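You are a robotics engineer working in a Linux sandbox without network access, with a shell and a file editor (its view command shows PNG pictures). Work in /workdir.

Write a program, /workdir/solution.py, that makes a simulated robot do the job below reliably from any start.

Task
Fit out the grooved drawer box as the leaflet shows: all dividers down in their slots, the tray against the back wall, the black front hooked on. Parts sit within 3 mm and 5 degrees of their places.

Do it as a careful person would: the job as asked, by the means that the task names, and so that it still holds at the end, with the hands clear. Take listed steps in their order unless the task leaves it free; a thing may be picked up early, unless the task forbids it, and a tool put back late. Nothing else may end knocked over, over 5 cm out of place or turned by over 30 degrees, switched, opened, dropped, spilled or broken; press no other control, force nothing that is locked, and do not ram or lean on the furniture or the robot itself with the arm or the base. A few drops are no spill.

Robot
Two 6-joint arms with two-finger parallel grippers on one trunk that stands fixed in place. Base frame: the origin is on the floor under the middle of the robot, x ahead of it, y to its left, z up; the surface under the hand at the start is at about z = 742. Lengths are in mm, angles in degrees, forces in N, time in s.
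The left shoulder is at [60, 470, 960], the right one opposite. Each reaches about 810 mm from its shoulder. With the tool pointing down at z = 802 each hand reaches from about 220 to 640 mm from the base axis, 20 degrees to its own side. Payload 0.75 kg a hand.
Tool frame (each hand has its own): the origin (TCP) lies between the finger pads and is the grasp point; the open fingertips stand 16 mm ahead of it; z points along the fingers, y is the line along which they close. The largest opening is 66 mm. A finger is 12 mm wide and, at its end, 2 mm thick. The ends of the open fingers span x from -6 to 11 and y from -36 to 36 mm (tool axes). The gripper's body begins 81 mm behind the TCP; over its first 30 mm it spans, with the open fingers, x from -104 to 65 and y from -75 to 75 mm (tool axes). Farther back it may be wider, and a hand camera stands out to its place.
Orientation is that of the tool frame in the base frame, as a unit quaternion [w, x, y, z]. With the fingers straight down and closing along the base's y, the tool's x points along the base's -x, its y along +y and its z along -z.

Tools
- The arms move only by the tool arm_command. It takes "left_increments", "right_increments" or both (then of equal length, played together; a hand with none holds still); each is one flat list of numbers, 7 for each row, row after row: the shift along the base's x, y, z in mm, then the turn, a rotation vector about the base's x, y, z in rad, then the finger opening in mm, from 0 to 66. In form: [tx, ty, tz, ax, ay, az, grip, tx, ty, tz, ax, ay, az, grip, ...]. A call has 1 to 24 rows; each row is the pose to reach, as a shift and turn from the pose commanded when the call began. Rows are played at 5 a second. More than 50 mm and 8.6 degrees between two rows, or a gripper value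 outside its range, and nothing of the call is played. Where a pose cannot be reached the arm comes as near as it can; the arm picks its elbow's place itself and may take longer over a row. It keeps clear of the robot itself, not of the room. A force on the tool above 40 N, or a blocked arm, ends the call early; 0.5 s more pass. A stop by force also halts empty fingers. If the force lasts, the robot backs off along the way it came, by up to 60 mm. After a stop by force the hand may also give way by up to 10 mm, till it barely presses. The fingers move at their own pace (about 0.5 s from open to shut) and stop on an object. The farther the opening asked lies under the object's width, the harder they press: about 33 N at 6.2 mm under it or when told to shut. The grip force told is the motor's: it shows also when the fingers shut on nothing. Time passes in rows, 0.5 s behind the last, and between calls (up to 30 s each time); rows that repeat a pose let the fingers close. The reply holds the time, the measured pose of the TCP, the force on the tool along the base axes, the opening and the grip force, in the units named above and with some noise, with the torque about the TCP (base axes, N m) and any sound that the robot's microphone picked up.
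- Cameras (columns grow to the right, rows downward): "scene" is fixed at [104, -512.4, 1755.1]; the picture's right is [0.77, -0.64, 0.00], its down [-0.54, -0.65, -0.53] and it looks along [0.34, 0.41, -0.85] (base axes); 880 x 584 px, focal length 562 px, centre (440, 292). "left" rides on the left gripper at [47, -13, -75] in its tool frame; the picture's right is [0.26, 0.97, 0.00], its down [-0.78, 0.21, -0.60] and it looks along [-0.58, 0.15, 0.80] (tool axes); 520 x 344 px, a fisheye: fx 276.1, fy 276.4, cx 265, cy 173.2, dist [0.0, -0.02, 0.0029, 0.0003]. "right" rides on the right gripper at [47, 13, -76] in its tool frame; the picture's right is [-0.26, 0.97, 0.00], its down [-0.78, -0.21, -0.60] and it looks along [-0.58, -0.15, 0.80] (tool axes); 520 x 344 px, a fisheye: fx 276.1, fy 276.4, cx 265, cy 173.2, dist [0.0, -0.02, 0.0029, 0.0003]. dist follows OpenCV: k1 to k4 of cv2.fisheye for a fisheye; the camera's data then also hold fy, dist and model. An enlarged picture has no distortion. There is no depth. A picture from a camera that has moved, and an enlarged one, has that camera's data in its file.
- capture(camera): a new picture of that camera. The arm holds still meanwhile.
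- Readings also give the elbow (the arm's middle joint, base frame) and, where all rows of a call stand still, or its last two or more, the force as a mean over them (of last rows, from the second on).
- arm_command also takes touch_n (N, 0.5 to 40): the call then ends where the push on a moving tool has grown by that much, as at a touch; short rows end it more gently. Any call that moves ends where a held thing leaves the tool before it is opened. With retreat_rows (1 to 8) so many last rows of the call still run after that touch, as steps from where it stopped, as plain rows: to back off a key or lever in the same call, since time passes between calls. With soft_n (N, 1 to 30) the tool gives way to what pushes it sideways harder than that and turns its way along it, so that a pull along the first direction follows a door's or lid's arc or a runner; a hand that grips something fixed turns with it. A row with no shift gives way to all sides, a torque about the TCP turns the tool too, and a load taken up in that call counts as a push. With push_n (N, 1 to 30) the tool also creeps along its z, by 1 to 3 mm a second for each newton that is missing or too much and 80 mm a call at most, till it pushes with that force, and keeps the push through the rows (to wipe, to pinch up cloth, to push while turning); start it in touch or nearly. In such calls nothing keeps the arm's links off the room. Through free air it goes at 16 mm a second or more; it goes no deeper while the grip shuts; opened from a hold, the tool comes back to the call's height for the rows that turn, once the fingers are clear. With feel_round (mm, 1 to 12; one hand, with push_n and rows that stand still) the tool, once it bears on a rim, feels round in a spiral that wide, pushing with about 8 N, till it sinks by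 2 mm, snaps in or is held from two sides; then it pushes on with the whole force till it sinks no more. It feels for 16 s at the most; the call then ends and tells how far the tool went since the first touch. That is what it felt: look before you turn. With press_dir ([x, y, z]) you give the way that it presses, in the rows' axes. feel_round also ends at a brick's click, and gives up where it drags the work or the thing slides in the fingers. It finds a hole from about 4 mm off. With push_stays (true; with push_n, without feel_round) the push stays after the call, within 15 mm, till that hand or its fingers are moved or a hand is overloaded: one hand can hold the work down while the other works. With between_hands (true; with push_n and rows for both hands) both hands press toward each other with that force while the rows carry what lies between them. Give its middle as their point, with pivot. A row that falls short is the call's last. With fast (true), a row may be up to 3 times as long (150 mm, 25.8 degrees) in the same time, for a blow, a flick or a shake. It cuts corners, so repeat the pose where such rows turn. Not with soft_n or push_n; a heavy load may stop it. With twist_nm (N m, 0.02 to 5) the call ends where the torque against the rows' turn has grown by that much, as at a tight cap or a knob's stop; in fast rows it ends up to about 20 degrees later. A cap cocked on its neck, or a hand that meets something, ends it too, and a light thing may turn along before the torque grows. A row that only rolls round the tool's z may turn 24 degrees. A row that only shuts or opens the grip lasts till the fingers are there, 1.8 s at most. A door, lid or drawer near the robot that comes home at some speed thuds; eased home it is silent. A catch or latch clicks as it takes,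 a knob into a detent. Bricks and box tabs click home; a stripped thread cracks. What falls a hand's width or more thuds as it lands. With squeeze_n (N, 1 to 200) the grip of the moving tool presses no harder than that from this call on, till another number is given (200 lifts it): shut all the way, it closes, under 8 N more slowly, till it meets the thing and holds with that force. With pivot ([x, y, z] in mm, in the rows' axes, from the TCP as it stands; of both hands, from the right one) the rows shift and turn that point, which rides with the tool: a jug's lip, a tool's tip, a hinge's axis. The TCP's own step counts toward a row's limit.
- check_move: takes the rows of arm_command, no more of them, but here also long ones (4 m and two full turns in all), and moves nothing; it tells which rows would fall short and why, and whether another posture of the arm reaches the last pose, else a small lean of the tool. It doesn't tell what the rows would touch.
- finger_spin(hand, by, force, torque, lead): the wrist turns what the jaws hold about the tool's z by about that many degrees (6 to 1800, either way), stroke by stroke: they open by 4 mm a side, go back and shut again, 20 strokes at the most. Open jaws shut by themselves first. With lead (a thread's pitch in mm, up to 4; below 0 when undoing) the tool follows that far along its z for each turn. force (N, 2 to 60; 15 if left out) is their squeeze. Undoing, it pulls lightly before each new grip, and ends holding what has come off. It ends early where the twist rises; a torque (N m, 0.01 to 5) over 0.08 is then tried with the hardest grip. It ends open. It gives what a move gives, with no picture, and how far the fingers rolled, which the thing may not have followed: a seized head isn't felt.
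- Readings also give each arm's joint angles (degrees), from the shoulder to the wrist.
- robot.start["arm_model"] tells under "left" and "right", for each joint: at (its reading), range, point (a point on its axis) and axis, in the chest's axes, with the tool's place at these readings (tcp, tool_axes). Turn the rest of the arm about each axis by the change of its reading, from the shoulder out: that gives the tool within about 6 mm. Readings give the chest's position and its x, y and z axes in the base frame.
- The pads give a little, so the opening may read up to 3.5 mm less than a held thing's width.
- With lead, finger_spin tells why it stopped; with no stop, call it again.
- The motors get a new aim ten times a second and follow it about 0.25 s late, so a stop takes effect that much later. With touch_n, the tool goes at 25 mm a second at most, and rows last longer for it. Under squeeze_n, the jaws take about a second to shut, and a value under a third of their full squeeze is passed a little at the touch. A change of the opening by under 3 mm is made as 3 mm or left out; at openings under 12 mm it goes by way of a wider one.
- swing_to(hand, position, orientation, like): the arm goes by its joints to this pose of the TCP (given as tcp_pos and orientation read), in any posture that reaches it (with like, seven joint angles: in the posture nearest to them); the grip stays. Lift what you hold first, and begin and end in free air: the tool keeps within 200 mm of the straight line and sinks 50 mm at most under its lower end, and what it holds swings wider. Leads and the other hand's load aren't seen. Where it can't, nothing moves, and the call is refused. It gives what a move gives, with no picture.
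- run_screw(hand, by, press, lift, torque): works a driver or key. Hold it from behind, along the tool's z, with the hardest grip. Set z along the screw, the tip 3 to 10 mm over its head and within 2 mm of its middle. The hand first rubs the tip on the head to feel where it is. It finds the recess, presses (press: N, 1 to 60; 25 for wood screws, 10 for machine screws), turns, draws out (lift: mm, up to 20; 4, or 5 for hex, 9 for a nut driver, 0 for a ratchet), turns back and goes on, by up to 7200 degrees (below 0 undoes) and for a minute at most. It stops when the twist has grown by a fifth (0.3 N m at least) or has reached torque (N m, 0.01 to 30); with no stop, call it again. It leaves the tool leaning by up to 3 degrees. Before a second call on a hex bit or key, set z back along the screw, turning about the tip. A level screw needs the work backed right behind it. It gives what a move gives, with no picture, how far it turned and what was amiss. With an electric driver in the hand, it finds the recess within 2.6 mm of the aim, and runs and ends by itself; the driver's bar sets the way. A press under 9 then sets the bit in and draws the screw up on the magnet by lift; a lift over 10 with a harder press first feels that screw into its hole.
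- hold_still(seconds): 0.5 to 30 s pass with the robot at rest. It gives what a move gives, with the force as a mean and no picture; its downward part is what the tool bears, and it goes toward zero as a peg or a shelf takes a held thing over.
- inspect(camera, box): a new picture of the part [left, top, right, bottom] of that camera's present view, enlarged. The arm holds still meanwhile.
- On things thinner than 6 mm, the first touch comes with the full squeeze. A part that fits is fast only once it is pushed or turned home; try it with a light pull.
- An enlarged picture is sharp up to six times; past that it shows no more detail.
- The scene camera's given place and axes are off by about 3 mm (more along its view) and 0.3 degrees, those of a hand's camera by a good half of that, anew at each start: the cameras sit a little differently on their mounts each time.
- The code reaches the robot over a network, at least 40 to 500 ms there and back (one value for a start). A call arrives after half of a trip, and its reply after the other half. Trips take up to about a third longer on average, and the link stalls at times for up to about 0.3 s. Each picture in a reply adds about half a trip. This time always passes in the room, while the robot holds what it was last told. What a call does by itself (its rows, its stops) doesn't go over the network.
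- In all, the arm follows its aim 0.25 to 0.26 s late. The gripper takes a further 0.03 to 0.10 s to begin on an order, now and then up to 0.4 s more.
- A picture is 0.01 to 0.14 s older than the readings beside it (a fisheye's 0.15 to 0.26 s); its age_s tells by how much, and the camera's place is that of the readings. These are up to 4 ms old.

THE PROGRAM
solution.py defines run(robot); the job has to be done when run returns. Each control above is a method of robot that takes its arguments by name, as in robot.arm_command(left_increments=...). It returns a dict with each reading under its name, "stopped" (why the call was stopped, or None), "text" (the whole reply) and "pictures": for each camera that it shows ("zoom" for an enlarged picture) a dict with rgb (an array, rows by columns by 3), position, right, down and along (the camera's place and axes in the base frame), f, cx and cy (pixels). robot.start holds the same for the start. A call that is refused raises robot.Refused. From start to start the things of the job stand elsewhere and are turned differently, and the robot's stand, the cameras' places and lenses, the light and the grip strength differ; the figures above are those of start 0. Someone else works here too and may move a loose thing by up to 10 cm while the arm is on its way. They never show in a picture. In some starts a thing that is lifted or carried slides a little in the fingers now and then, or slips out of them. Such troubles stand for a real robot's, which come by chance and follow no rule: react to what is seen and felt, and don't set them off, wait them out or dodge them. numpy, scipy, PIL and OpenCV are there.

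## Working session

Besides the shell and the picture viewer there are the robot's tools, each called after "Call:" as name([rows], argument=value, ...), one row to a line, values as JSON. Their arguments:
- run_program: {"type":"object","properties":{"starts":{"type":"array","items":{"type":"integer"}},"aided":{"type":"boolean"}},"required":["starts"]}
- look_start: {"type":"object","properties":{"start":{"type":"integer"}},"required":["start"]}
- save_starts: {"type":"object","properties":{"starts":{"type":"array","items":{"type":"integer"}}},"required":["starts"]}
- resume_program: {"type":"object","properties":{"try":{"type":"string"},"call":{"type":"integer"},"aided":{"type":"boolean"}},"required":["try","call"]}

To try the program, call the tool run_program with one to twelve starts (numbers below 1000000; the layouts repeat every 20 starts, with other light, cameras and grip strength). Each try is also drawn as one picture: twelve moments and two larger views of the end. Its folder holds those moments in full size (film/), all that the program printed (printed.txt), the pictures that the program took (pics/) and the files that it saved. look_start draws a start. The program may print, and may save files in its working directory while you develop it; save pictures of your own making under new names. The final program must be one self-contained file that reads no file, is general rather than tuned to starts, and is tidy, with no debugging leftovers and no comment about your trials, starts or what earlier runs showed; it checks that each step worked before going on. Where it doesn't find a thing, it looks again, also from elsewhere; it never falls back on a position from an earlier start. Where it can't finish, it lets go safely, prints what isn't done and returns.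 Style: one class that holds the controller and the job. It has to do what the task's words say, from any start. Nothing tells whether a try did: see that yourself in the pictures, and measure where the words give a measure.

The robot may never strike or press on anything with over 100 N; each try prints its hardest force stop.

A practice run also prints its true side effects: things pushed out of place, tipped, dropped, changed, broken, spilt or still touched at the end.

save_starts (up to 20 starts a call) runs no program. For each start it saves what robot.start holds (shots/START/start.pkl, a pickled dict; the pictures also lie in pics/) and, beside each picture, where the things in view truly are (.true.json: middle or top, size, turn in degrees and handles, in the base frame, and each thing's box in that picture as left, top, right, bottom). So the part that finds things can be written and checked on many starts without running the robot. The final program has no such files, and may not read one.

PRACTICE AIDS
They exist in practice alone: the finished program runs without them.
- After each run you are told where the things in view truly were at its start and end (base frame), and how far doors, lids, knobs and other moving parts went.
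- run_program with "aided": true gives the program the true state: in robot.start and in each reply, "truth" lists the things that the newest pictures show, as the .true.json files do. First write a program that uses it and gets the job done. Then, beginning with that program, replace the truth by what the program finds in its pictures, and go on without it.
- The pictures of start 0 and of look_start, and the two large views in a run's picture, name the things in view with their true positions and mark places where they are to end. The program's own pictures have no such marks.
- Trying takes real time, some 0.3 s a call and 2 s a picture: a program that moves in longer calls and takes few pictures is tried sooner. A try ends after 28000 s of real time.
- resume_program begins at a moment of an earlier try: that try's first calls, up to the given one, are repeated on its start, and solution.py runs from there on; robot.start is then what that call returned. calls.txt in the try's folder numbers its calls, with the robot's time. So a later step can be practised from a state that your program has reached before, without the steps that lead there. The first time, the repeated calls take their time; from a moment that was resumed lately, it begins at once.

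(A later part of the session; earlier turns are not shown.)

View /workdir/runs/016_start23/film.png

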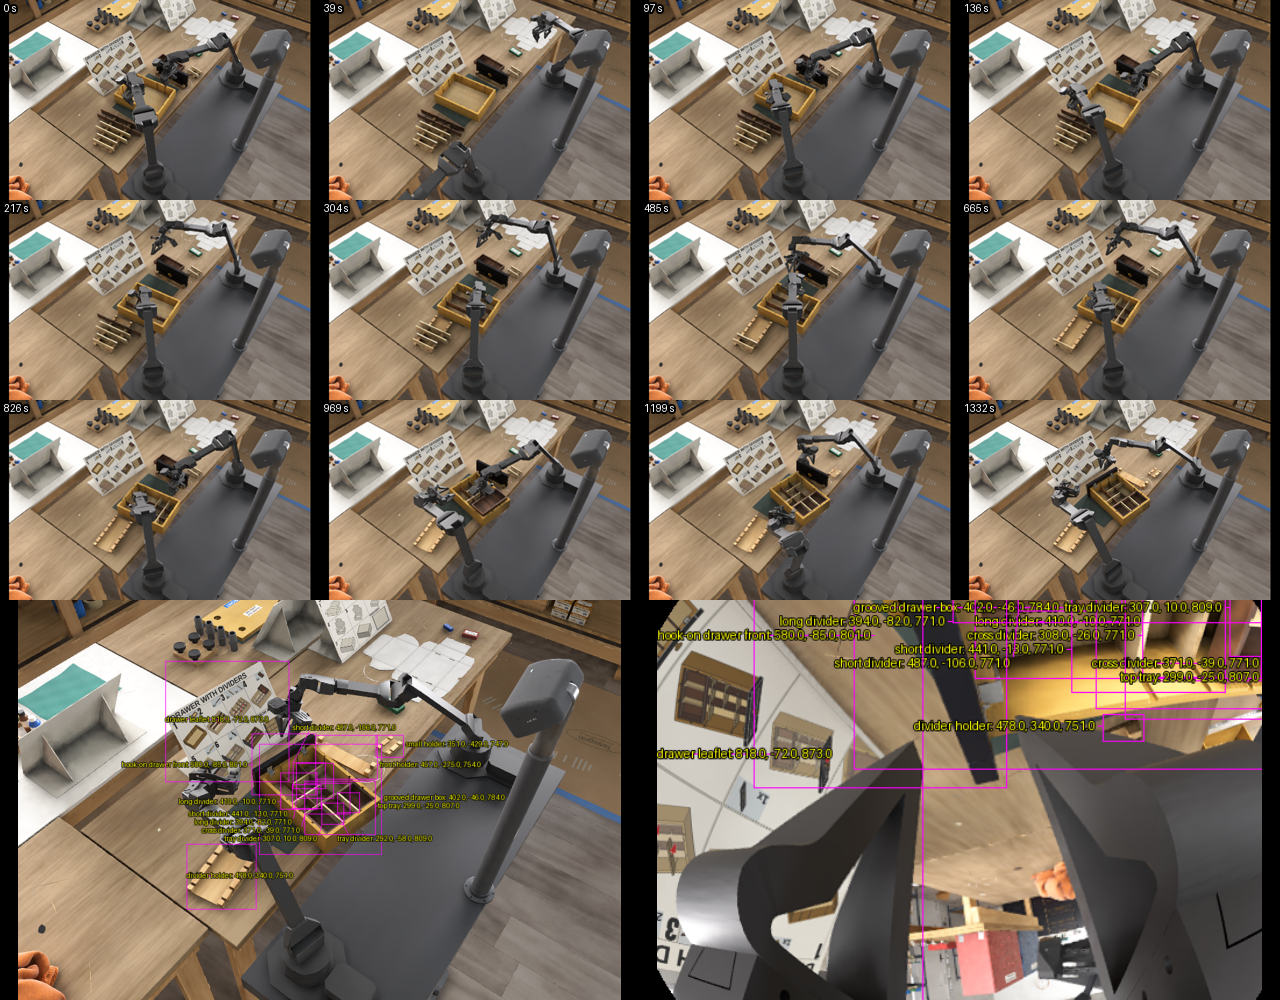

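```bash
cd /workdir/work; wc -l src/*.py dev.py; cat src/1_geometry.py src/2_things.py
```

```text
  154 src/1_geometry.py
  229 src/2_things.py
  232 src/3_pictures.py
  149 src/4_state.py
  162 src/5_motion.py
  307 src/6_look.py
  148 src/7a_plan.py
  194 src/7b_job.py
   10 src/8_end.py
  122 dev.py
 1707 total
"""Fits out the grooved drawer box: dividers, tray, tray dividers and the hook-on front.

The parts are found by fitting their edges in enlarged pictures. One Kalman filter holds the
places of all things, the errors of the cameras and the errors of the arms' readings.
Lengths are in mm, angles in rad, poses are 4 x 4 matrices.
"""
from itertools import product
from types import SimpleNamespace as Record

import cv2
import numpy as np
from scipy.linalg import block_diag
from scipy.sparse import coo_matrix
from scipy.sparse.csgraph import dijkstra
from scipy.spatial.transform import Rotation

DEG = np.pi / 180


# ---------------------------------------------------------------- poses and solids

def shift(x=0.0, y=0.0, z=0.0):
    M = np.eye(4)
    M[:3, 3] = x, y, z
    return M


def turn(axis, angle):
    """Turn about the axis 0, 1 or 2; an array of angles gives an array of poses."""
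    M = np.tile(np.eye(4), np.shape(angle) + (1, 1))
    a, b = (axis + 1) % 3, (axis + 2) % 3
    M[..., a, a] = M[..., b, b] = np.cos(angle)
    M[..., b, a] = np.sin(angle)
    M[..., a, b] = -np.sin(angle)
    return M


def pose(rotation, position):
    M = shift(*position)
    M[:3, :3] = rotation
    return M


def inverse(M):
    return pose(M[:3, :3].T, -M[:3, :3].T @ M[:3, 3])


def carry(M, points):
    return points @ np.swapaxes(M[..., :3, :3], -1, -2) + M[..., None, :3, 3]


def motion(twist, about=(0.0, 0.0, 0.0)):
    """The move that shifts a point by twist[:3] and turns about it by twist[3:]."""
    R = Rotation.from_rotvec(twist[3:]).as_matrix()
    return pose(R, about - R @ about + twist[:3])


def difference(A, B):
    """Shift and rotation vector that take pose B to pose A."""
    return np.r_[A[:3, 3] - B[:3, 3], Rotation.from_matrix(A[:3, :3] @ B[:3, :3].T).as_rotvec()]


def between(A, B, share):
    return motion(difference(B, A) * share, A[:3, 3]) @ A


def adjoint(M):
    A = np.zeros((6, 6))
    A[:3, :3] = A[3:, 3:] = M[:3, :3]
    A[:3, 3:] = np.cross(M[:3, 3], M[:3, :3].T).T
    return A


def spread(x, y, z, about_x, about_y, about_z):
    """Covariance of a pose, from deviations in mm and degrees."""
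    return np.diag(np.square([x, y, z, about_x * DEG, about_y * DEG, about_z * DEG]))


def unit(v):
    return v / (np.linalg.norm(v, axis=-1, keepdims=True) + 1e-12)


def cuboids(rows):
    return np.array(rows, float).reshape(-1, 3, 2)


def corners(solids):
    return np.array([c for solid in solids for c in product(*solid)])


def blocks(solids, M, grow=0.0):
    """Cuboids at a pose, each as the 3 x 5 array [rotation into it | offset | half size]."""
    out = np.zeros((len(solids), 3, 5))
    out[:, :, :4] = inverse(M)[:3]
    out[:, :, 3] -= solids.mean(2)
    out[:, :, 4] = np.diff(solids)[..., 0] / 2 + grow
    return out


def within(points, solid):
    flat = points @ solid[:, :, :3].reshape(-1, 3).T
    return flat.reshape(points.shape[:-1] + (len(solid), 3)) + solid[:, :, 3]


def gap(points, solid):
    """Distance from each point to the nearest block, negative inside."""
    d = np.abs(within(points, solid)) - solid[:, :, 4]
    return (np.linalg.norm(np.maximum(d, 0), axis=-1) + np.minimum(d.max(-1), 0)).min(-1)


def hidden(eye, points, solid):
    p = within(points, solid)
    way = within(eye, solid) - p + 1e-9
    a, b = (-solid[:, :, 4] - p) / way, (solid[:, :, 4] - p) / way
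    enter, leave = np.minimum(a, b).max(-1), np.maximum(a, b).min(-1)
    return ((leave > enter) & (leave > 0) & (enter < 1)).any(-1)


def shape(solids, cuts=(), colour=None, creases=(1,), shortest=5.0, bulk=(), **more):
    """A body of cuboids less cuts, with sample points along its edges.

    creases tells which edges count, by the quarters of space that are filled around them;
    bulk takes up room but has no straight edges.
    """
    solids, cuts = cuboids(solids), cuboids(cuts)
    ticks = [np.unique(np.concatenate([solids, cuts])[:, a]) for a in range(3)]
    cells = np.stack(np.meshgrid(*[(t[1:] + t[:-1]) / 2 for t in ticks], indexing="ij"), -1)
    inside = [((cells[..., None, :] > s[:, :, 0]) & (cells[..., None, :] < s[:, :, 1]))
              .all(-1).any(-1) for s in (solids, cuts)]
    filled = np.pad(inside[0] & ~inside[1], 1).astype(int)
    samples = [np.zeros((0, 7))]
    for a, b, c in (0, 1, 2), (1, 0, 2), (2, 0, 1):
        f = filled.transpose(a, b, c)
        crease = np.isin(f[:, 1:, 1:] + f[:, :-1, 1:] + f[:, 1:, :-1] + f[:, :-1, :-1], creases)
        for j, k in zip(*np.nonzero(crease.any(0))):
            for low, high in ticks[a][np.nonzero(np.diff(crease[:, j, k]))[0]].reshape(-1, 2):
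                if high - low < shortest:
                    continue
                count = max(1, round((high - low - 4) / 8))
                pitch = (high - low - 4) / count
                rows = np.zeros((count, 7))
                rows[:, a] = low + 2 + (np.arange(count) + 0.5) * pitch
                rows[:, b], rows[:, c], rows[:, 3 + a] = ticks[b][j], ticks[c][k], pitch / 2
                rows[:, 6] = 1 / max(1, np.sqrt(count))
                samples.append(rows)
    return Record(solids=np.concatenate([solids, cuboids(bulk)]), edges=np.concatenate(samples),
                  colour=colour, height=solids[:, 2].max(), length=2 * solids[:, 0].max(), **more)


def carry_edges(M, edges):
    """Edge samples are rows of point, half the stretch of edge it stands for, and weight."""
    return np.c_[carry(M, edges[:, :3]), edges[:, 3:6] @ M[:3, :3].T, edges[:, 6]]


# ---------------------------------------------------------------- the things of the job

TABLE, MAT = 740.0, 742.0
TABLE_TOP = cuboids([0, 1500, -1500, 1500, 700, TABLE])
LANE = 110 / 3
HALF_TURN = turn(2, np.pi)

# Mean and deviation of log brightness, log red/green and log green/blue, against the table's.
COLOURS = {"yellow": ([0.35, 0.06, 0.35], [0.35, 0.07, 0.12]),
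           "brown": ([-0.2, 0.08, -0.08], [0.35, 0.06, 0.07]),
           "cream": ([0.8, -0.07, -0.03], [0.3, 0.08, 0.11]),
           "black": ([-0.85, -0.15, -0.32], [0.6, 0.07, 0.09])}


def slot(middle, width=7.0):
    return middle - width / 2, middle + width / 2


def holds(spots, depth, easy, thickness=6.0, side=0.0):
    """Where the fingertips may take a part: along it, below its top and off its middle plane.

    easy is the distance from the middle at which its weight begins to twist it in the fingers.
    """
    return Record(spots=spots, depth=depth, easy=easy, thickness=thickness, side=side)


BOX = shape([[-172, 172, -122, 122, 0, 8], [-172, -160, -122, 122, 0, 85],
             [160, 172, -122, 122, 0, 85], [-172, 172, -122, -110, 0, 85],
             [-172, 172, 110, 122, 0, 85]],
            [[-165, 165, *slot(y), 8, 85] for y in (-LANE, LANE)]
            + [[*slot(x), 0, 115, 8, 85] for x in (-96, 32, 96)]
            + [[*slot(x), -115, 0, 8, 85] for x in (-32, 32, 96)]
            + [[-172, -160, *slot(y, 22), 81, 85] for y in (-75, 75)],
            "yellow", creases=(1, 3), shortest=7.5, sided=True)
LONG = shape([[-164, 164, -3, 3, 0, 42]], [[*slot(x), -3, 3, 21, 42] for x in (-96, -32, 32, 96)],
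             "brown", shortest=7.5, sided=False, entry=77,
             holds=holds([-76, -64, -52, -12, 0, 12, 52, 64, 76], 19, 70))
CROSS = shape([[-114, 114, -3, 3, 0, 42]], [[*slot(x), -3, 3, 0, 21] for x in (-LANE, LANE)],
              "cream", sided=False, entry=77,
              holds=holds(range(-84, 85, 7), 19, 80))
SHORT = shape([[-73.5, 73.5, -3, 3, 0, 42]], [[*slot(-3.7), -3, 3, 0, 21]],
              "cream", sided=True, entry=77,
              holds=holds(range(-49, 50, 7), 19, 70))
TRAY = shape([[-108.5, 108.5, -55, 55, 0, 4], [-108.5, 108.5, -55, -47, 0, 30],
              [-108.5, 108.5, 47, 55, 0, 30], [-108.5, -101.5, -55, 55, 0, 30],
              [101.5, 108.5, -55, 55, 0, 30]], [[*slot(x), -51, 51, 4, 30] for x in (-35, 35)],
             "brown", creases=(1, 3), shortest=7.5, sided=False, entry=35,
             holds=holds([-16, -8, 0, 8, 16], 20, 30, 8, -51))
SMALL = shape([[-50.5, 50.5, -3, 3, 0, 26]], [], "cream", sided=False, entry=26,
              holds=holds(range(-21, 22, 7), 14, 40))
FRONT = shape([[-135, 135, -8.3, 8.3, 0, 114.5]]
              + [[*slot(x, 20), *rest] for x in (-75, 75)
                 for rest in ([8.3, 10, 78, 97], [8.3, 24.5, 76, 78], [22.5, 24.5, 62, 78])],
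              [], "black", bulk=[-14, 14, -32, -8, 43, 71], sided=True, entry=18,
              holds=holds([-16, -8, 0, 8, 16], 22, 14, 18))
RACK = shape([[-68, -46, -125, 125, 0, 22], [46, 68, -125, 125, 0, 22]], creases=(), sided=False)
STAND = shape([[-34, -20, -42, 42, 0, 15], [20, 34, -42, 42, 0, 15]], creases=(), sided=False)
REST = shape([[-130, 130, -30, 30, 0, 8], [-130, -108, -30, 30, 0, 28],
              [108, 130, -30, 30, 0, 28]], creases=(), sided=False)

HOLDERS = {"divider rack": RACK, "front holder": REST, "small holder": STAND}

# In the leaflet's order: shape, holder, place in the holder, what it goes into, its seat there.
ACROSS = turn(2, np.pi / 2)
PARTS = {name: Record(shape=form, holder=holder, stored=stored, host=host, seat=seat)
         for name, form, holder, stored, host, seat in [
    ("long divider 1", LONG, "divider rack", shift(0, -105, 8), "box", shift(0, -LANE, 8)),
    ("long divider 2", LONG, "divider rack", shift(0, -63, 8), "box", shift(0, LANE, 8)),
    ("cross divider 1", CROSS, "divider rack", shift(0, -21, 8), "box", shift(96, 0, 8) @ ACROSS),
    ("cross divider 2", CROSS, "divider rack", shift(0, 21, 8), "box", shift(32, 0, 8) @ ACROSS),
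    ("short divider 1", SHORT, "divider rack", shift(0, 63, 8), "box",
     shift(-32, -40.4, 8) @ ACROSS.T),
    ("short divider 2", SHORT, "divider rack", shift(0, 105, 8), "box",
     shift(-96, 40.4, 8) @ ACROSS),
    ("tray", TRAY, None, None, "box", shift(105, 0, 50) @ ACROSS.T),
    ("tray divider 1", SMALL, "small holder", shift(0, 22, 8), "tray", shift(-35, 0, 4) @ ACROSS),
    ("tray divider 2", SMALL, "small holder", shift(0, -22, 8), "tray", shift(35, 0, 4) @ ACROSS),
    ("front", FRONT, "front holder", shift(0, 0, 8), "box", shift(-181, 0, 5) @ ACROSS.T)]}


# ---------------------------------------------------------------- the arms

HANDS = "left", "right"
SHOULDER = {"left": np.array([60.0, 470, 960]), "right": np.array([60.0, -470, 960])}
ELBOW, FOREARM, WRIST = np.array([59.55, 0, 300]), 300.0, 199.8
FINGERTIP = shift(z=16)
DOWN = turn(1, np.pi)
REACH = 596.0
LOWEST = np.array([-165, -95, 5, -120, 12, -168]) * DEG
HIGHEST = np.array([165, 68, 170, 120, 123, 168]) * DEG
# How far each joint hangs off its command, and how far friction lets it trail to either side.
SAG = np.array([0, 1.1, 0.45, 0, 0, 0]) * DEG
FRICTION = np.array([0.17, 0.75, 0.35, 0.25, 0.25, 0.25]) * DEG
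LEAST_STEP = np.array([0.06, 0.08, 0.07, 0.12, 0.1, 0.12]) * DEG

MOUNTING = cuboids([[-250, 180, -600, 600, 790, 835], [-20, 160, 370, 570, 835, 990],
                    [-20, 160, -570, -370, 835, 990]])
UPPER_ARM = cuboids([[-25, 25, -45, 45, -20, 70], [-18, 18, -18, 18, 70, 250],
                     [-25, 90, -50, 50, 240, 330]])
LOWER_ARM = cuboids([[-25, 25, -50, 50, -25, 70], [-18, 18, -18, 18, 70, 150],
                     [-28, 28, -42, 42, 150, 322]])
GRIPPER = cuboids([[-34, 34, -36, 36, -210, -133], [-44, 16, -25, 25, -135, -99],
                   [-118, -40, -24, 24, -138, -92], [-24, 24, -76, 76, -103, -72]])
LENS = cuboids([20, 62, -26, 26, -94, -68])


def links(hand, q):
    """The poses behind each of the six joints."""
    steps = (shift(*SHOULDER[hand]) @ turn(2, q[0]), turn(1, q[1]), shift(*ELBOW) @ turn(1, q[2]),
             shift(z=FOREARM) @ turn(2, q[3]), turn(1, q[4]), turn(2, q[5]))
    out = [steps[0]]
    for step in steps[1:]:
        out.append(out[-1] @ step)
    return out


def forward(hand, q):
    return links(hand, q)[-1] @ shift(z=WRIST)


def wrist_of(M):
    return M[..., :3, 3] - WRIST * M[..., :3, 2]


def joints(hand, M):
    """Joint angles for tool poses; out of reach, the arm is stretched toward them."""
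    w = wrist_of(M) - SHOULDER[hand]
    upper = np.linalg.norm(ELBOW)
    d = np.clip(np.linalg.norm(w, axis=-1), 20, upper + FOREARM - 1)
    kink = np.arctan2(ELBOW[0], ELBOW[2])
    waist = np.arctan2(w[..., 1], w[..., 0])
    lean = (np.arctan2(np.hypot(w[..., 0], w[..., 1]), w[..., 2]) - kink
            - np.arccos((upper ** 2 + d ** 2 - FOREARM ** 2) / (2 * upper * d)))
    bend = kink + np.arccos((d ** 2 - upper ** 2 - FOREARM ** 2) / (2 * upper * FOREARM))
    W = turn(1, -lean - bend) @ turn(2, -waist) @ M
    return np.stack([waist, lean, bend, np.arctan2(W[..., 1, 2], W[..., 0, 2]),
                     np.arccos(np.clip(W[..., 2, 2], -1, 1)),
                     np.arctan2(W[..., 2, 1], -W[..., 2, 0])], -1)


def stretch_cost(distance):
    """Grows as the wrist comes near the end of its reach."""
    return np.where(distance < REACH, (np.maximum(distance - 555, 0) / 25) ** 2, np.inf)


def crowding(room):
    """Grows as a gap gets narrow."""
    return np.where(room > 2.5, (np.maximum(8 - room, 0) / 5) ** 2, np.inf)


def finger_size(back):
    """Half width, inner face and outer face of a finger, so far behind its tip."""
    return min(6 + 0.33 * back, 29), 0.09 * back, min(2 + 0.38 * back, 28)


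def finger_solids(opening):
    rows = []
    for near, far in (0, 14), (14, 28), (28, 46), (46, 88):
        half, _, outer = finger_size(far)
        rows += [[-half, half, *sorted(side * (opening / 2 + np.array([0.09 * near, outer]))),
                  16 - far, 16 - near] for side in (1, -1)]
    return cuboids(rows)


def hand_points(opening):
    points = []
    for back in 0, 6, 12, 18, 25, 32, 40, 52, 66:
        half, inner, outer = finger_size(back)
        points += [[x, side * (opening / 2 + y), 16 - back]
                   for x, y, side in product((-half, half), (inner, outer), (1, -1))]
    return np.concatenate([points, corners(GRIPPER), corners(LENS)])


def other_hand(hand):
    return HANDS[hand == "left"]


def raised(hand, tool, lift, reach):
    """The tool pose lifted, and drawn toward the shoulder till the wrist is within that reach."""
    w = wrist_of(tool) + [0, 0, lift] - SHOULDER[hand]
    out = np.hypot(w[0], w[1])
    share = min(1.0, np.sqrt(max(reach ** 2 - w[2] ** 2, 250 ** 2)) / out) if lift else 1.0
    return shift(*w[:2] * (share - 1), lift) @ tool


def workable(hand, tools):
    """Cost of tool poses for an arm; infinite beyond its reach or its joints' range."""
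    q = joints(hand, tools)
    cost = stretch_cost(np.linalg.norm(wrist_of(tools) - SHOULDER[hand], axis=-1))
    return np.where(((q > LOWEST) & (q < HIGHEST)).all(-1), cost, np.inf)


def grips(spots, side, height, tilts):
    """Tool poses that pinch an upright wall from above, leaning along it; with spot and lean."""
    rows = np.array(list(product(spots, np.multiply(tilts, DEG), (0, np.pi))))
    tools = turn(1, rows[:, 1]) @ DOWN @ turn(2, rows[:, 2]) @ inverse(FINGERTIP)
    tools[:, :3, 3] += rows[:, :1] * [1, 0, 0] + [0, side, height]
    return tools, rows[:, 0], rows[:, 1]


def lower_ends(form):
    return np.array([[-form.length / 2, 0, 0], [form.length / 2, 0, 0]])


def end_regions(form):
    """The corners of the spaces round a part's ends that are looked at closely; one if it is short."""
    (_, end), across, (_, top) = np.c_[corners(form.solids).min(0), corners(form.solids).max(0)]
    spans = [(-end - 20, 80 - end), (end - 80, end + 20)] if end > 80 else [(-end - 20, end + 20)]
    return [corners([[span, across + [-15, 15], (-20, top)]]) for span in spans]


def seat_in_box(name):
    plan = PARTS[name]
    return plan.seat if plan.host == "box" else PARTS[plan.host].seat @ plan.seat


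def fitted_before(name):
    """The box and the parts that go in before this one, as blocks in the box's frame."""
    earlier = list(PARTS)[:list(PARTS).index(name)]
    return np.concatenate([blocks(BOX.solids, np.eye(4))]
                          + [blocks(PARTS[part].shape.solids, seat_in_box(part)) for part in earlier])


def ring(x_range, y_range):
    """Points all round a level rectangle."""
    points = np.array(list(product(*(np.linspace(*r, int(np.ptp(r) / 12) + 2) for r in (x_range, y_range)), [0])))
    return points[np.isin(points[:, 0], x_range) | np.isin(points[:, 1], y_range)]
```

```bash
cd /workdir/work; cat src/4_state.py src/5_motion.py
```

```text
# ---------------------------------------------------------------- the controller and the job

ARM_SLACK = spread(0.9, 0.9, 0.9, 0.25, 0.25, 0.25)
STANDING = spread(8, 8, 0.4, 0.15, 0.15, 3)
NUDGED = spread(1.5, 1.5, 0.1, 0.03, 0.03, 0.4)
MOVED = spread(45, 45, 0, 0, 0, 12)
PLAY = spread(1.5, 0.6, 0.2, 0.7, 0.1, 0.3)
CARRIED = spread(0.1, 0.05, 0.1, 0.05, 0.1, 0.05)
TOUCHED = spread(0.3, 0.15, 1.0, 0.4, 2.5, 0.2)
SLID = spread(7, 0.5, 7, 1.5, 12, 0.5)
GRIPPED = spread(2.5, 1.5, 2.5, 2.5, 2.5, 1)
STRADDLE, LET_GO = 27, 14
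WORTH_A_MOVE = 1.5
POOR_FIT, SURE_FIT = 0.35, 0.55


class DrawerFitter:
    """Looks, plans and moves. A RuntimeError from any step means that the job cannot go on."""

    def __init__(self, robot):
        self.robot = robot
        self.rng = np.random.default_rng(0)
        self.frames, self.cov = {}, np.zeros((0, 0))
        self.arms, self.lenses = {}, {}
        self.done = []
        self.mat_edge = None
        self.fixtures = blocks(np.concatenate([TABLE_TOP, MOUNTING]), np.eye(4))
        pictures = robot.start["pictures"]
        self.lenses["scene"] = pictures["scene"]
        self.add("scene", None, camera_pose(pictures["scene"]), spread(4, 4, 7, 0.35, 0.35, 0.35))
        for hand in HANDS:
            tool = self.read_tool(robot.start, hand)
            mount = inverse(tool) @ camera_pose(pictures[hand])
            self.arms[hand] = Record(q=joints(hand, tool), command=tool, adrift=True, onward=None,
                                     grip=66.0, opening=66.0, sag=SAG.copy(), friction=FRICTION.copy())
            self.lenses[hand + " camera"] = pictures[hand]
            self.add(hand + " base", None, np.eye(4), spread(2, 2, 2, 0.08, 0.08, 0.1))
            self.add(hand + " joints", hand + " base", np.zeros(6),
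                     np.diag(np.square([0.8, 0.8, 1.0, 2.5, 2.5, 2.5]) * DEG ** 2))
            self.add(hand, hand + " joints", np.eye(4), ARM_SLACK)
            self.add(hand + " camera", hand, mount, spread(2, 2, 2, 0.25, 0.25, 0.25))

    # ------------------------------------------------------------ what is known

    def add(self, name, parent, local, doubt, form=None):
        """Enters a frame with its pose in its parent's, or forgets what was known of it."""
        if name not in self.frames:
            self.frames[name] = Record(at=slice(len(self.cov), len(self.cov) + 6), shape=form, side=0.0)
            self.cov = block_diag(self.cov, doubt)
        frame = self.frames[name]
        frame.parent, frame.local = parent, local
        self.cov[frame.at] = self.cov[:, frame.at] = 0
        self.cov[frame.at, frame.at] = doubt

    def locate(self, name):
        """The pose of a frame, and the twist that each unknown gives it."""
        if name is None:
            return np.eye(4), np.zeros((6, len(self.cov)))
        frame = self.frames[name]
        M, J = self.locate(frame.parent)
        if frame.local.ndim == 2:
            M = M @ frame.local
            J[:, frame.at] = adjoint(M)
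            return M, J
        hand = name.split()[0]
        chain = [M @ link for link in links(hand, self.arms[hand].q + frame.local)]
        J[:, frame.at] = np.transpose([adjoint(link)[:, 3 + axis]
                                       for link, axis in zip(chain, (2, 1, 1, 2, 1, 2))])
        return chain[-1] @ shift(z=WRIST), J

    def where(self, name):
        return self.locate(name)[0]

    def correct(self, change):
        for frame in self.frames.values():
            step = change[frame.at]
            frame.local = frame.local @ motion(step) if frame.local.ndim == 2 else frame.local + step

    def transform(self, name, rows):
        """Replaces a frame's unknowns by these combinations of all unknowns."""
        A = np.eye(len(self.cov))
        A[self.frames[name].at] = rows
        self.cov = A @ self.cov @ A.T

    def attach(self, name, parent, turned=np.eye(4)):
        """From now on the thing goes with another parent; its axes may be turned as well."""
        (M, J), (P, K) = self.locate(name), self.locate(parent)
        M = M @ turned
        self.transform(name, adjoint(inverse(M)) @ (J - K))
        self.frames[name].parent, self.frames[name].local = parent, inverse(P) @ M

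    def turn_round(self, name):
        self.attach(name, self.frames[name].parent, HALF_TURN)
        self.frames[name].side *= -1

    def about_grip(self, name, doubt):
        """A held thing turns about the fingertips, any other about its own foot."""
        frame = self.frames[name]
        if frame.parent not in HANDS:
            return doubt
        A = adjoint(shift(*(inverse(frame.local) @ FINGERTIP)[:3, 3]))
        return A @ doubt @ A.T

    def loosen(self, name, doubt):
        at = self.frames[name].at
        self.cov[at, at] += self.about_grip(name, doubt)

    def things(self, without=()):
        return [name for name, frame in self.frames.items() if frame.shape and name not in without]

    def held(self, hand):
        return next((name for name in self.things() if self.frames[name].parent == hand), None)

    def members(self, name):
        """A holder is seen by the parts that stand in it."""
        if name in HOLDERS:
            return [part for part in self.things() if self.frames[part].parent == name]
        return [name]

    def solids(self, names, grow=0.0):
        return np.concatenate([np.zeros((0, 3, 5))] + [
            blocks(self.frames[name].shape.solids, self.where(name), grow) for name in names])

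    def arm_solids(self, hand, tool=None, grow=0.0, lens=True):
        tool = self.where(hand) if tool is None else tool
        chain = links(hand, joints(hand, tool))
        fingers = finger_solids(self.arms[hand].opening)
        return np.concatenate([blocks(UPPER_ARM, chain[1], grow), blocks(LOWER_ARM, chain[2], grow),
                               blocks(GRIPPER, tool, grow), blocks(LENS[:int(lens)], tool, grow),
                               blocks(fingers, tool, grow / 2)])

    def obstacles(self, hand, without=()):
        other = other_hand(hand)
        return np.concatenate([self.fixtures, self.arm_solids(other, grow=15),
                               self.solids(self.things([self.held(hand), *without]))])

    def clearance(self, hand, tools, solid, opening=None):
        """For each tool pose, the least gap from the arm and its load to these blocks."""
        points = hand_points(self.arms[hand].opening if opening is None else opening)
        load = self.held(hand)
        if load:
            frame = self.frames[load]
            points = np.concatenate([points, carry(frame.local, frame.shape.edges[::3, :3])])
        q = joints(hand, tools)
        forearm = (shift(*SHOULDER[hand]) @ turn(2, q[:, 0]) @ turn(1, q[:, 1]) @ shift(*ELBOW)
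                   @ turn(1, q[:, 2]))
        points = np.concatenate([carry(tools, points), carry(forearm, corners(LOWER_ARM))], 1)
        return np.array([gap(row, solid).min() for row in points])

    # ------------------------------------------------------------ moving

    @staticmethod
    def read_tool(reply, hand):
        w, x, y, z = reply[hand + "_orientation"]
        return pose(Rotation.from_quat([x, y, z, w]).as_matrix(), reply[hand + "_tcp_pos"])

    def note(self, reply):
        """Takes in a reply's readings. The farther a hand went, the less its local error holds."""
        for hand, arm in self.arms.items():
            tool = self.read_tool(reply, hand)
            step = difference(tool, forward(hand, arm.q))
            arm.q, arm.opening = joints(hand, tool), reply[hand + "_opening"]
            keep = np.exp(-0.005 - np.linalg.norm(step[:3]) / 250 - np.linalg.norm(step[3:]) / 0.8)
            frame = self.frames[hand]
            frame.local = between(np.eye(4), frame.local, keep)
            self.transform(hand, keep * np.eye(len(self.cov))[frame.at])
            self.loosen(hand, (1 - keep ** 2) * ARM_SLACK)
        return not reply["stopped"]

    def rest(self, seconds=0.5):
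        self.note(self.robot.hold_still(seconds=seconds))

    def anchor(self, hand):
        """After a stop the commanded pose is unknown: sets it anew, where the hand is."""
        arm = self.arms[hand]
        arm.command = forward(hand, arm.q - arm.sag)
        x, y, z, w = Rotation.from_matrix(arm.command[:3, :3]).as_quat().tolist()
        try:
            arm.adrift = not self.note(self.robot.swing_to(
                hand=hand, position=arm.command[:3, 3].tolist(), orientation=[w, x, y, z]))
        except self.robot.Refused:
            pass

    def play(self, rows):
        """Sends rows of commanded joint angles, equally many for each hand; False if stopped."""
        for first in range(0, len(next(iter(rows.values()))), 24):
            increments = {}
            for hand, path in rows.items():
                arm = self.arms[hand]
                tools = [forward(hand, q) for q in path[first:first + 24]]
                increments[hand + "_increments"] = [
                    float(v) for M in tools for v in (*difference(M, arm.command), arm.grip)]
                arm.command = tools[-1]
            if not self.note(self.robot.arm_command(**increments)):
                for hand in rows:
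                    arm = self.arms[hand]
                    arm.command, arm.adrift, arm.onward = forward(hand, arm.q - arm.sag), True, None
                return False
        return True

    def aim(self, hand, tools):
        """The joint readings at which the tool truly has these poses."""
        base, offsets, slack = (self.frames[hand + part].local for part in (" base", " joints", ""))
        return joints(hand, inverse(base) @ tools @ inverse(slack)) - offsets

    def follow(self, paths, learn=True, pause=True):
        """Goes through joint readings, leading each joint by its friction while it has to move.

        Without a pause, the joints stay under their lead, and the next path goes on from this one.
        """
        rows, ways = {}, {}
        for hand, path in paths.items():
            arm = self.arms[hand]
            way, idle, rows[hand] = np.zeros(6), np.zeros(6), []
            last = arm.q if arm.onward is None else arm.onward
            for q in [*path, path[-1], path[-1]][:len(path) + 2 * pause]:
                moved = np.abs(q - last) > LEAST_STEP
                way, last = np.where(moved, np.sign(q - last), way), np.where(moved, q, last)
                idle = (idle + 1) * ~moved
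                rows[hand].append(q - arm.sag + way * arm.friction * (idle < 3))
            rows[hand].append(path[-1] - arm.sag if pause else rows[hand][-1])
            ways[hand], arm.onward = way, None if pause else path[-1]
        if not self.play(rows):
            return False
        for hand, way in ways.items() if learn else ():
            arm = self.arms[hand]
            short = np.clip(paths[hand][-1] - arm.q, -0.6 * DEG, 0.6 * DEG) * np.abs(way)
            arm.friction = np.clip(arm.friction + 0.2 * short * way, 0.1 * FRICTION, 2.2 * FRICTION)
            arm.sag = np.clip(arm.sag - 0.2 * short, SAG - 2 * FRICTION, SAG + 2 * FRICTION)
        return True

    def glide(self, hand, goal, pace=8.0, learn=True):
        """Moves the tool straight to a pose, by so many mm a row."""
        start = self.where(hand)
        way = difference(goal, start)
        count = int(max(np.linalg.norm(way[:3]), 200 * np.linalg.norm(way[3:])) / pace) + 1
        tools = np.array([between(start, goal, k / count) for k in range(1, count + 1)])
        return self.follow({hand: self.aim(hand, tools)}, learn)

    def settle(self, hand, goal, tolerance, points=FINGERTIP[None, :3, 3], tries=5):
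        """Corrects in free air until points of the tool are that near their places, sideways."""
        for _ in range(tries):
            miss = np.abs(carry(self.where(hand), points) - carry(goal, points))
            if np.hypot(miss[:, 0], miss[:, 1]).max() < tolerance and miss[:, 2].max() < 2 * tolerance:
                return True
            self.glide(hand, goal)
        return False

    def jaws(self, hand, opening):
        arm = self.arms[hand]
        if abs(arm.grip - opening) >= 3:
            arm.grip = float(opening)
            self.play({hand: [joints(hand, arm.command)] * 3})
        return arm.opening

    def route(self, hand, goal):
        """The joint path to a pose that is short and keeps clear, and its least gap on the way."""
        start, solid, routes = self.where(hand), self.obstacles(hand), []
        for lift, reach in [(0, 600), *product((40, 80, 130, 200), (590, 520, 440))]:
            stops = [start, raised(hand, start, lift, reach), raised(hand, goal, lift, reach), goal]
            stops = self.aim(hand, np.array(stops))
            path = [stops[0]]
            for a, b in zip(stops, stops[1:]):
                count = int(np.abs((b - a) * [18, 18, 12, 9, 9, 9]).sum() * 0.9) + 1
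                path += [a + (b - a) * k / count for k in range(1, count + 1)]
            tools = np.array([self.frames[hand + " base"].local
                              @ forward(hand, q + self.frames[hand + " joints"].local) for q in path])
            gaps = self.clearance(hand, tools, solid)
            ends = np.minimum(*(np.linalg.norm(tools[:, :3, 3] - end[:3, 3], axis=1) * 0.5 + edge
                                for end, edge in ((start, gaps[0]), (goal, gaps[-1]))))
            lack = np.maximum(np.minimum(ends, 35) - gaps, 0).max()
            routes.append((len(path) + 3 * lack, lack, path[1:]))
            if lack == 0 and not lift:
                break
        return min(routes, key=lambda option: option[0])[1:]

    def travel(self, hand, goal):
        """Takes the hand through free air to a pose; an empty other hand makes way."""
        for _ in range(3):
            if self.arms[hand].adrift:
                self.anchor(hand)
            lack, path = self.route(hand, goal)
            other = other_hand(hand)
            if lack > 10 and self.arms[other].grip > 0 and self.in_the_way(hand, path):
                self.follow({other: self.route(other, self.parking(other))[1]}, learn=False)
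                lack, path = self.route(hand, goal)
            if self.follow({hand: path}, learn=False):
                if np.abs(self.arms[hand].q - path[-1]).max() < 4 * DEG:
                    return True
                self.arms[hand].adrift = True
        return False

    def in_the_way(self, hand, path):
        tools = np.array([forward(hand, q) for q in path])
        return self.clearance(hand, tools, self.arm_solids(other_hand(hand))).min() < 50

    def parking(self, hand):
        """A pose off the table in which the arm hides the least from the scene camera."""
        out = np.sign(SHOULDER[hand][1])
        table = np.array(list(product(range(300, 701, 50), range(-600, 601, 60), [780.0])))
        options = []
        for waist, lean in product((-75, -45, 25, 55, 85), (-25, 10)):
            tool = forward(hand, np.array([out * waist, lean, 100 - lean, 0, 80, 0]) * DEG)
            tool = shift(z=1020 - tool[2, 3]) @ tool
            shade = hidden(self.where("scene")[:3, 3], table, self.arm_solids(hand, tool, 15)).sum()
            options.append((shade + (8 if waist < 0 else 0) + abs(waist - 40) / 30, tool))
        return min(options, key=lambda option: option[0])[1]

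    def park(self, hand):
        self.travel(hand, self.parking(hand))
```

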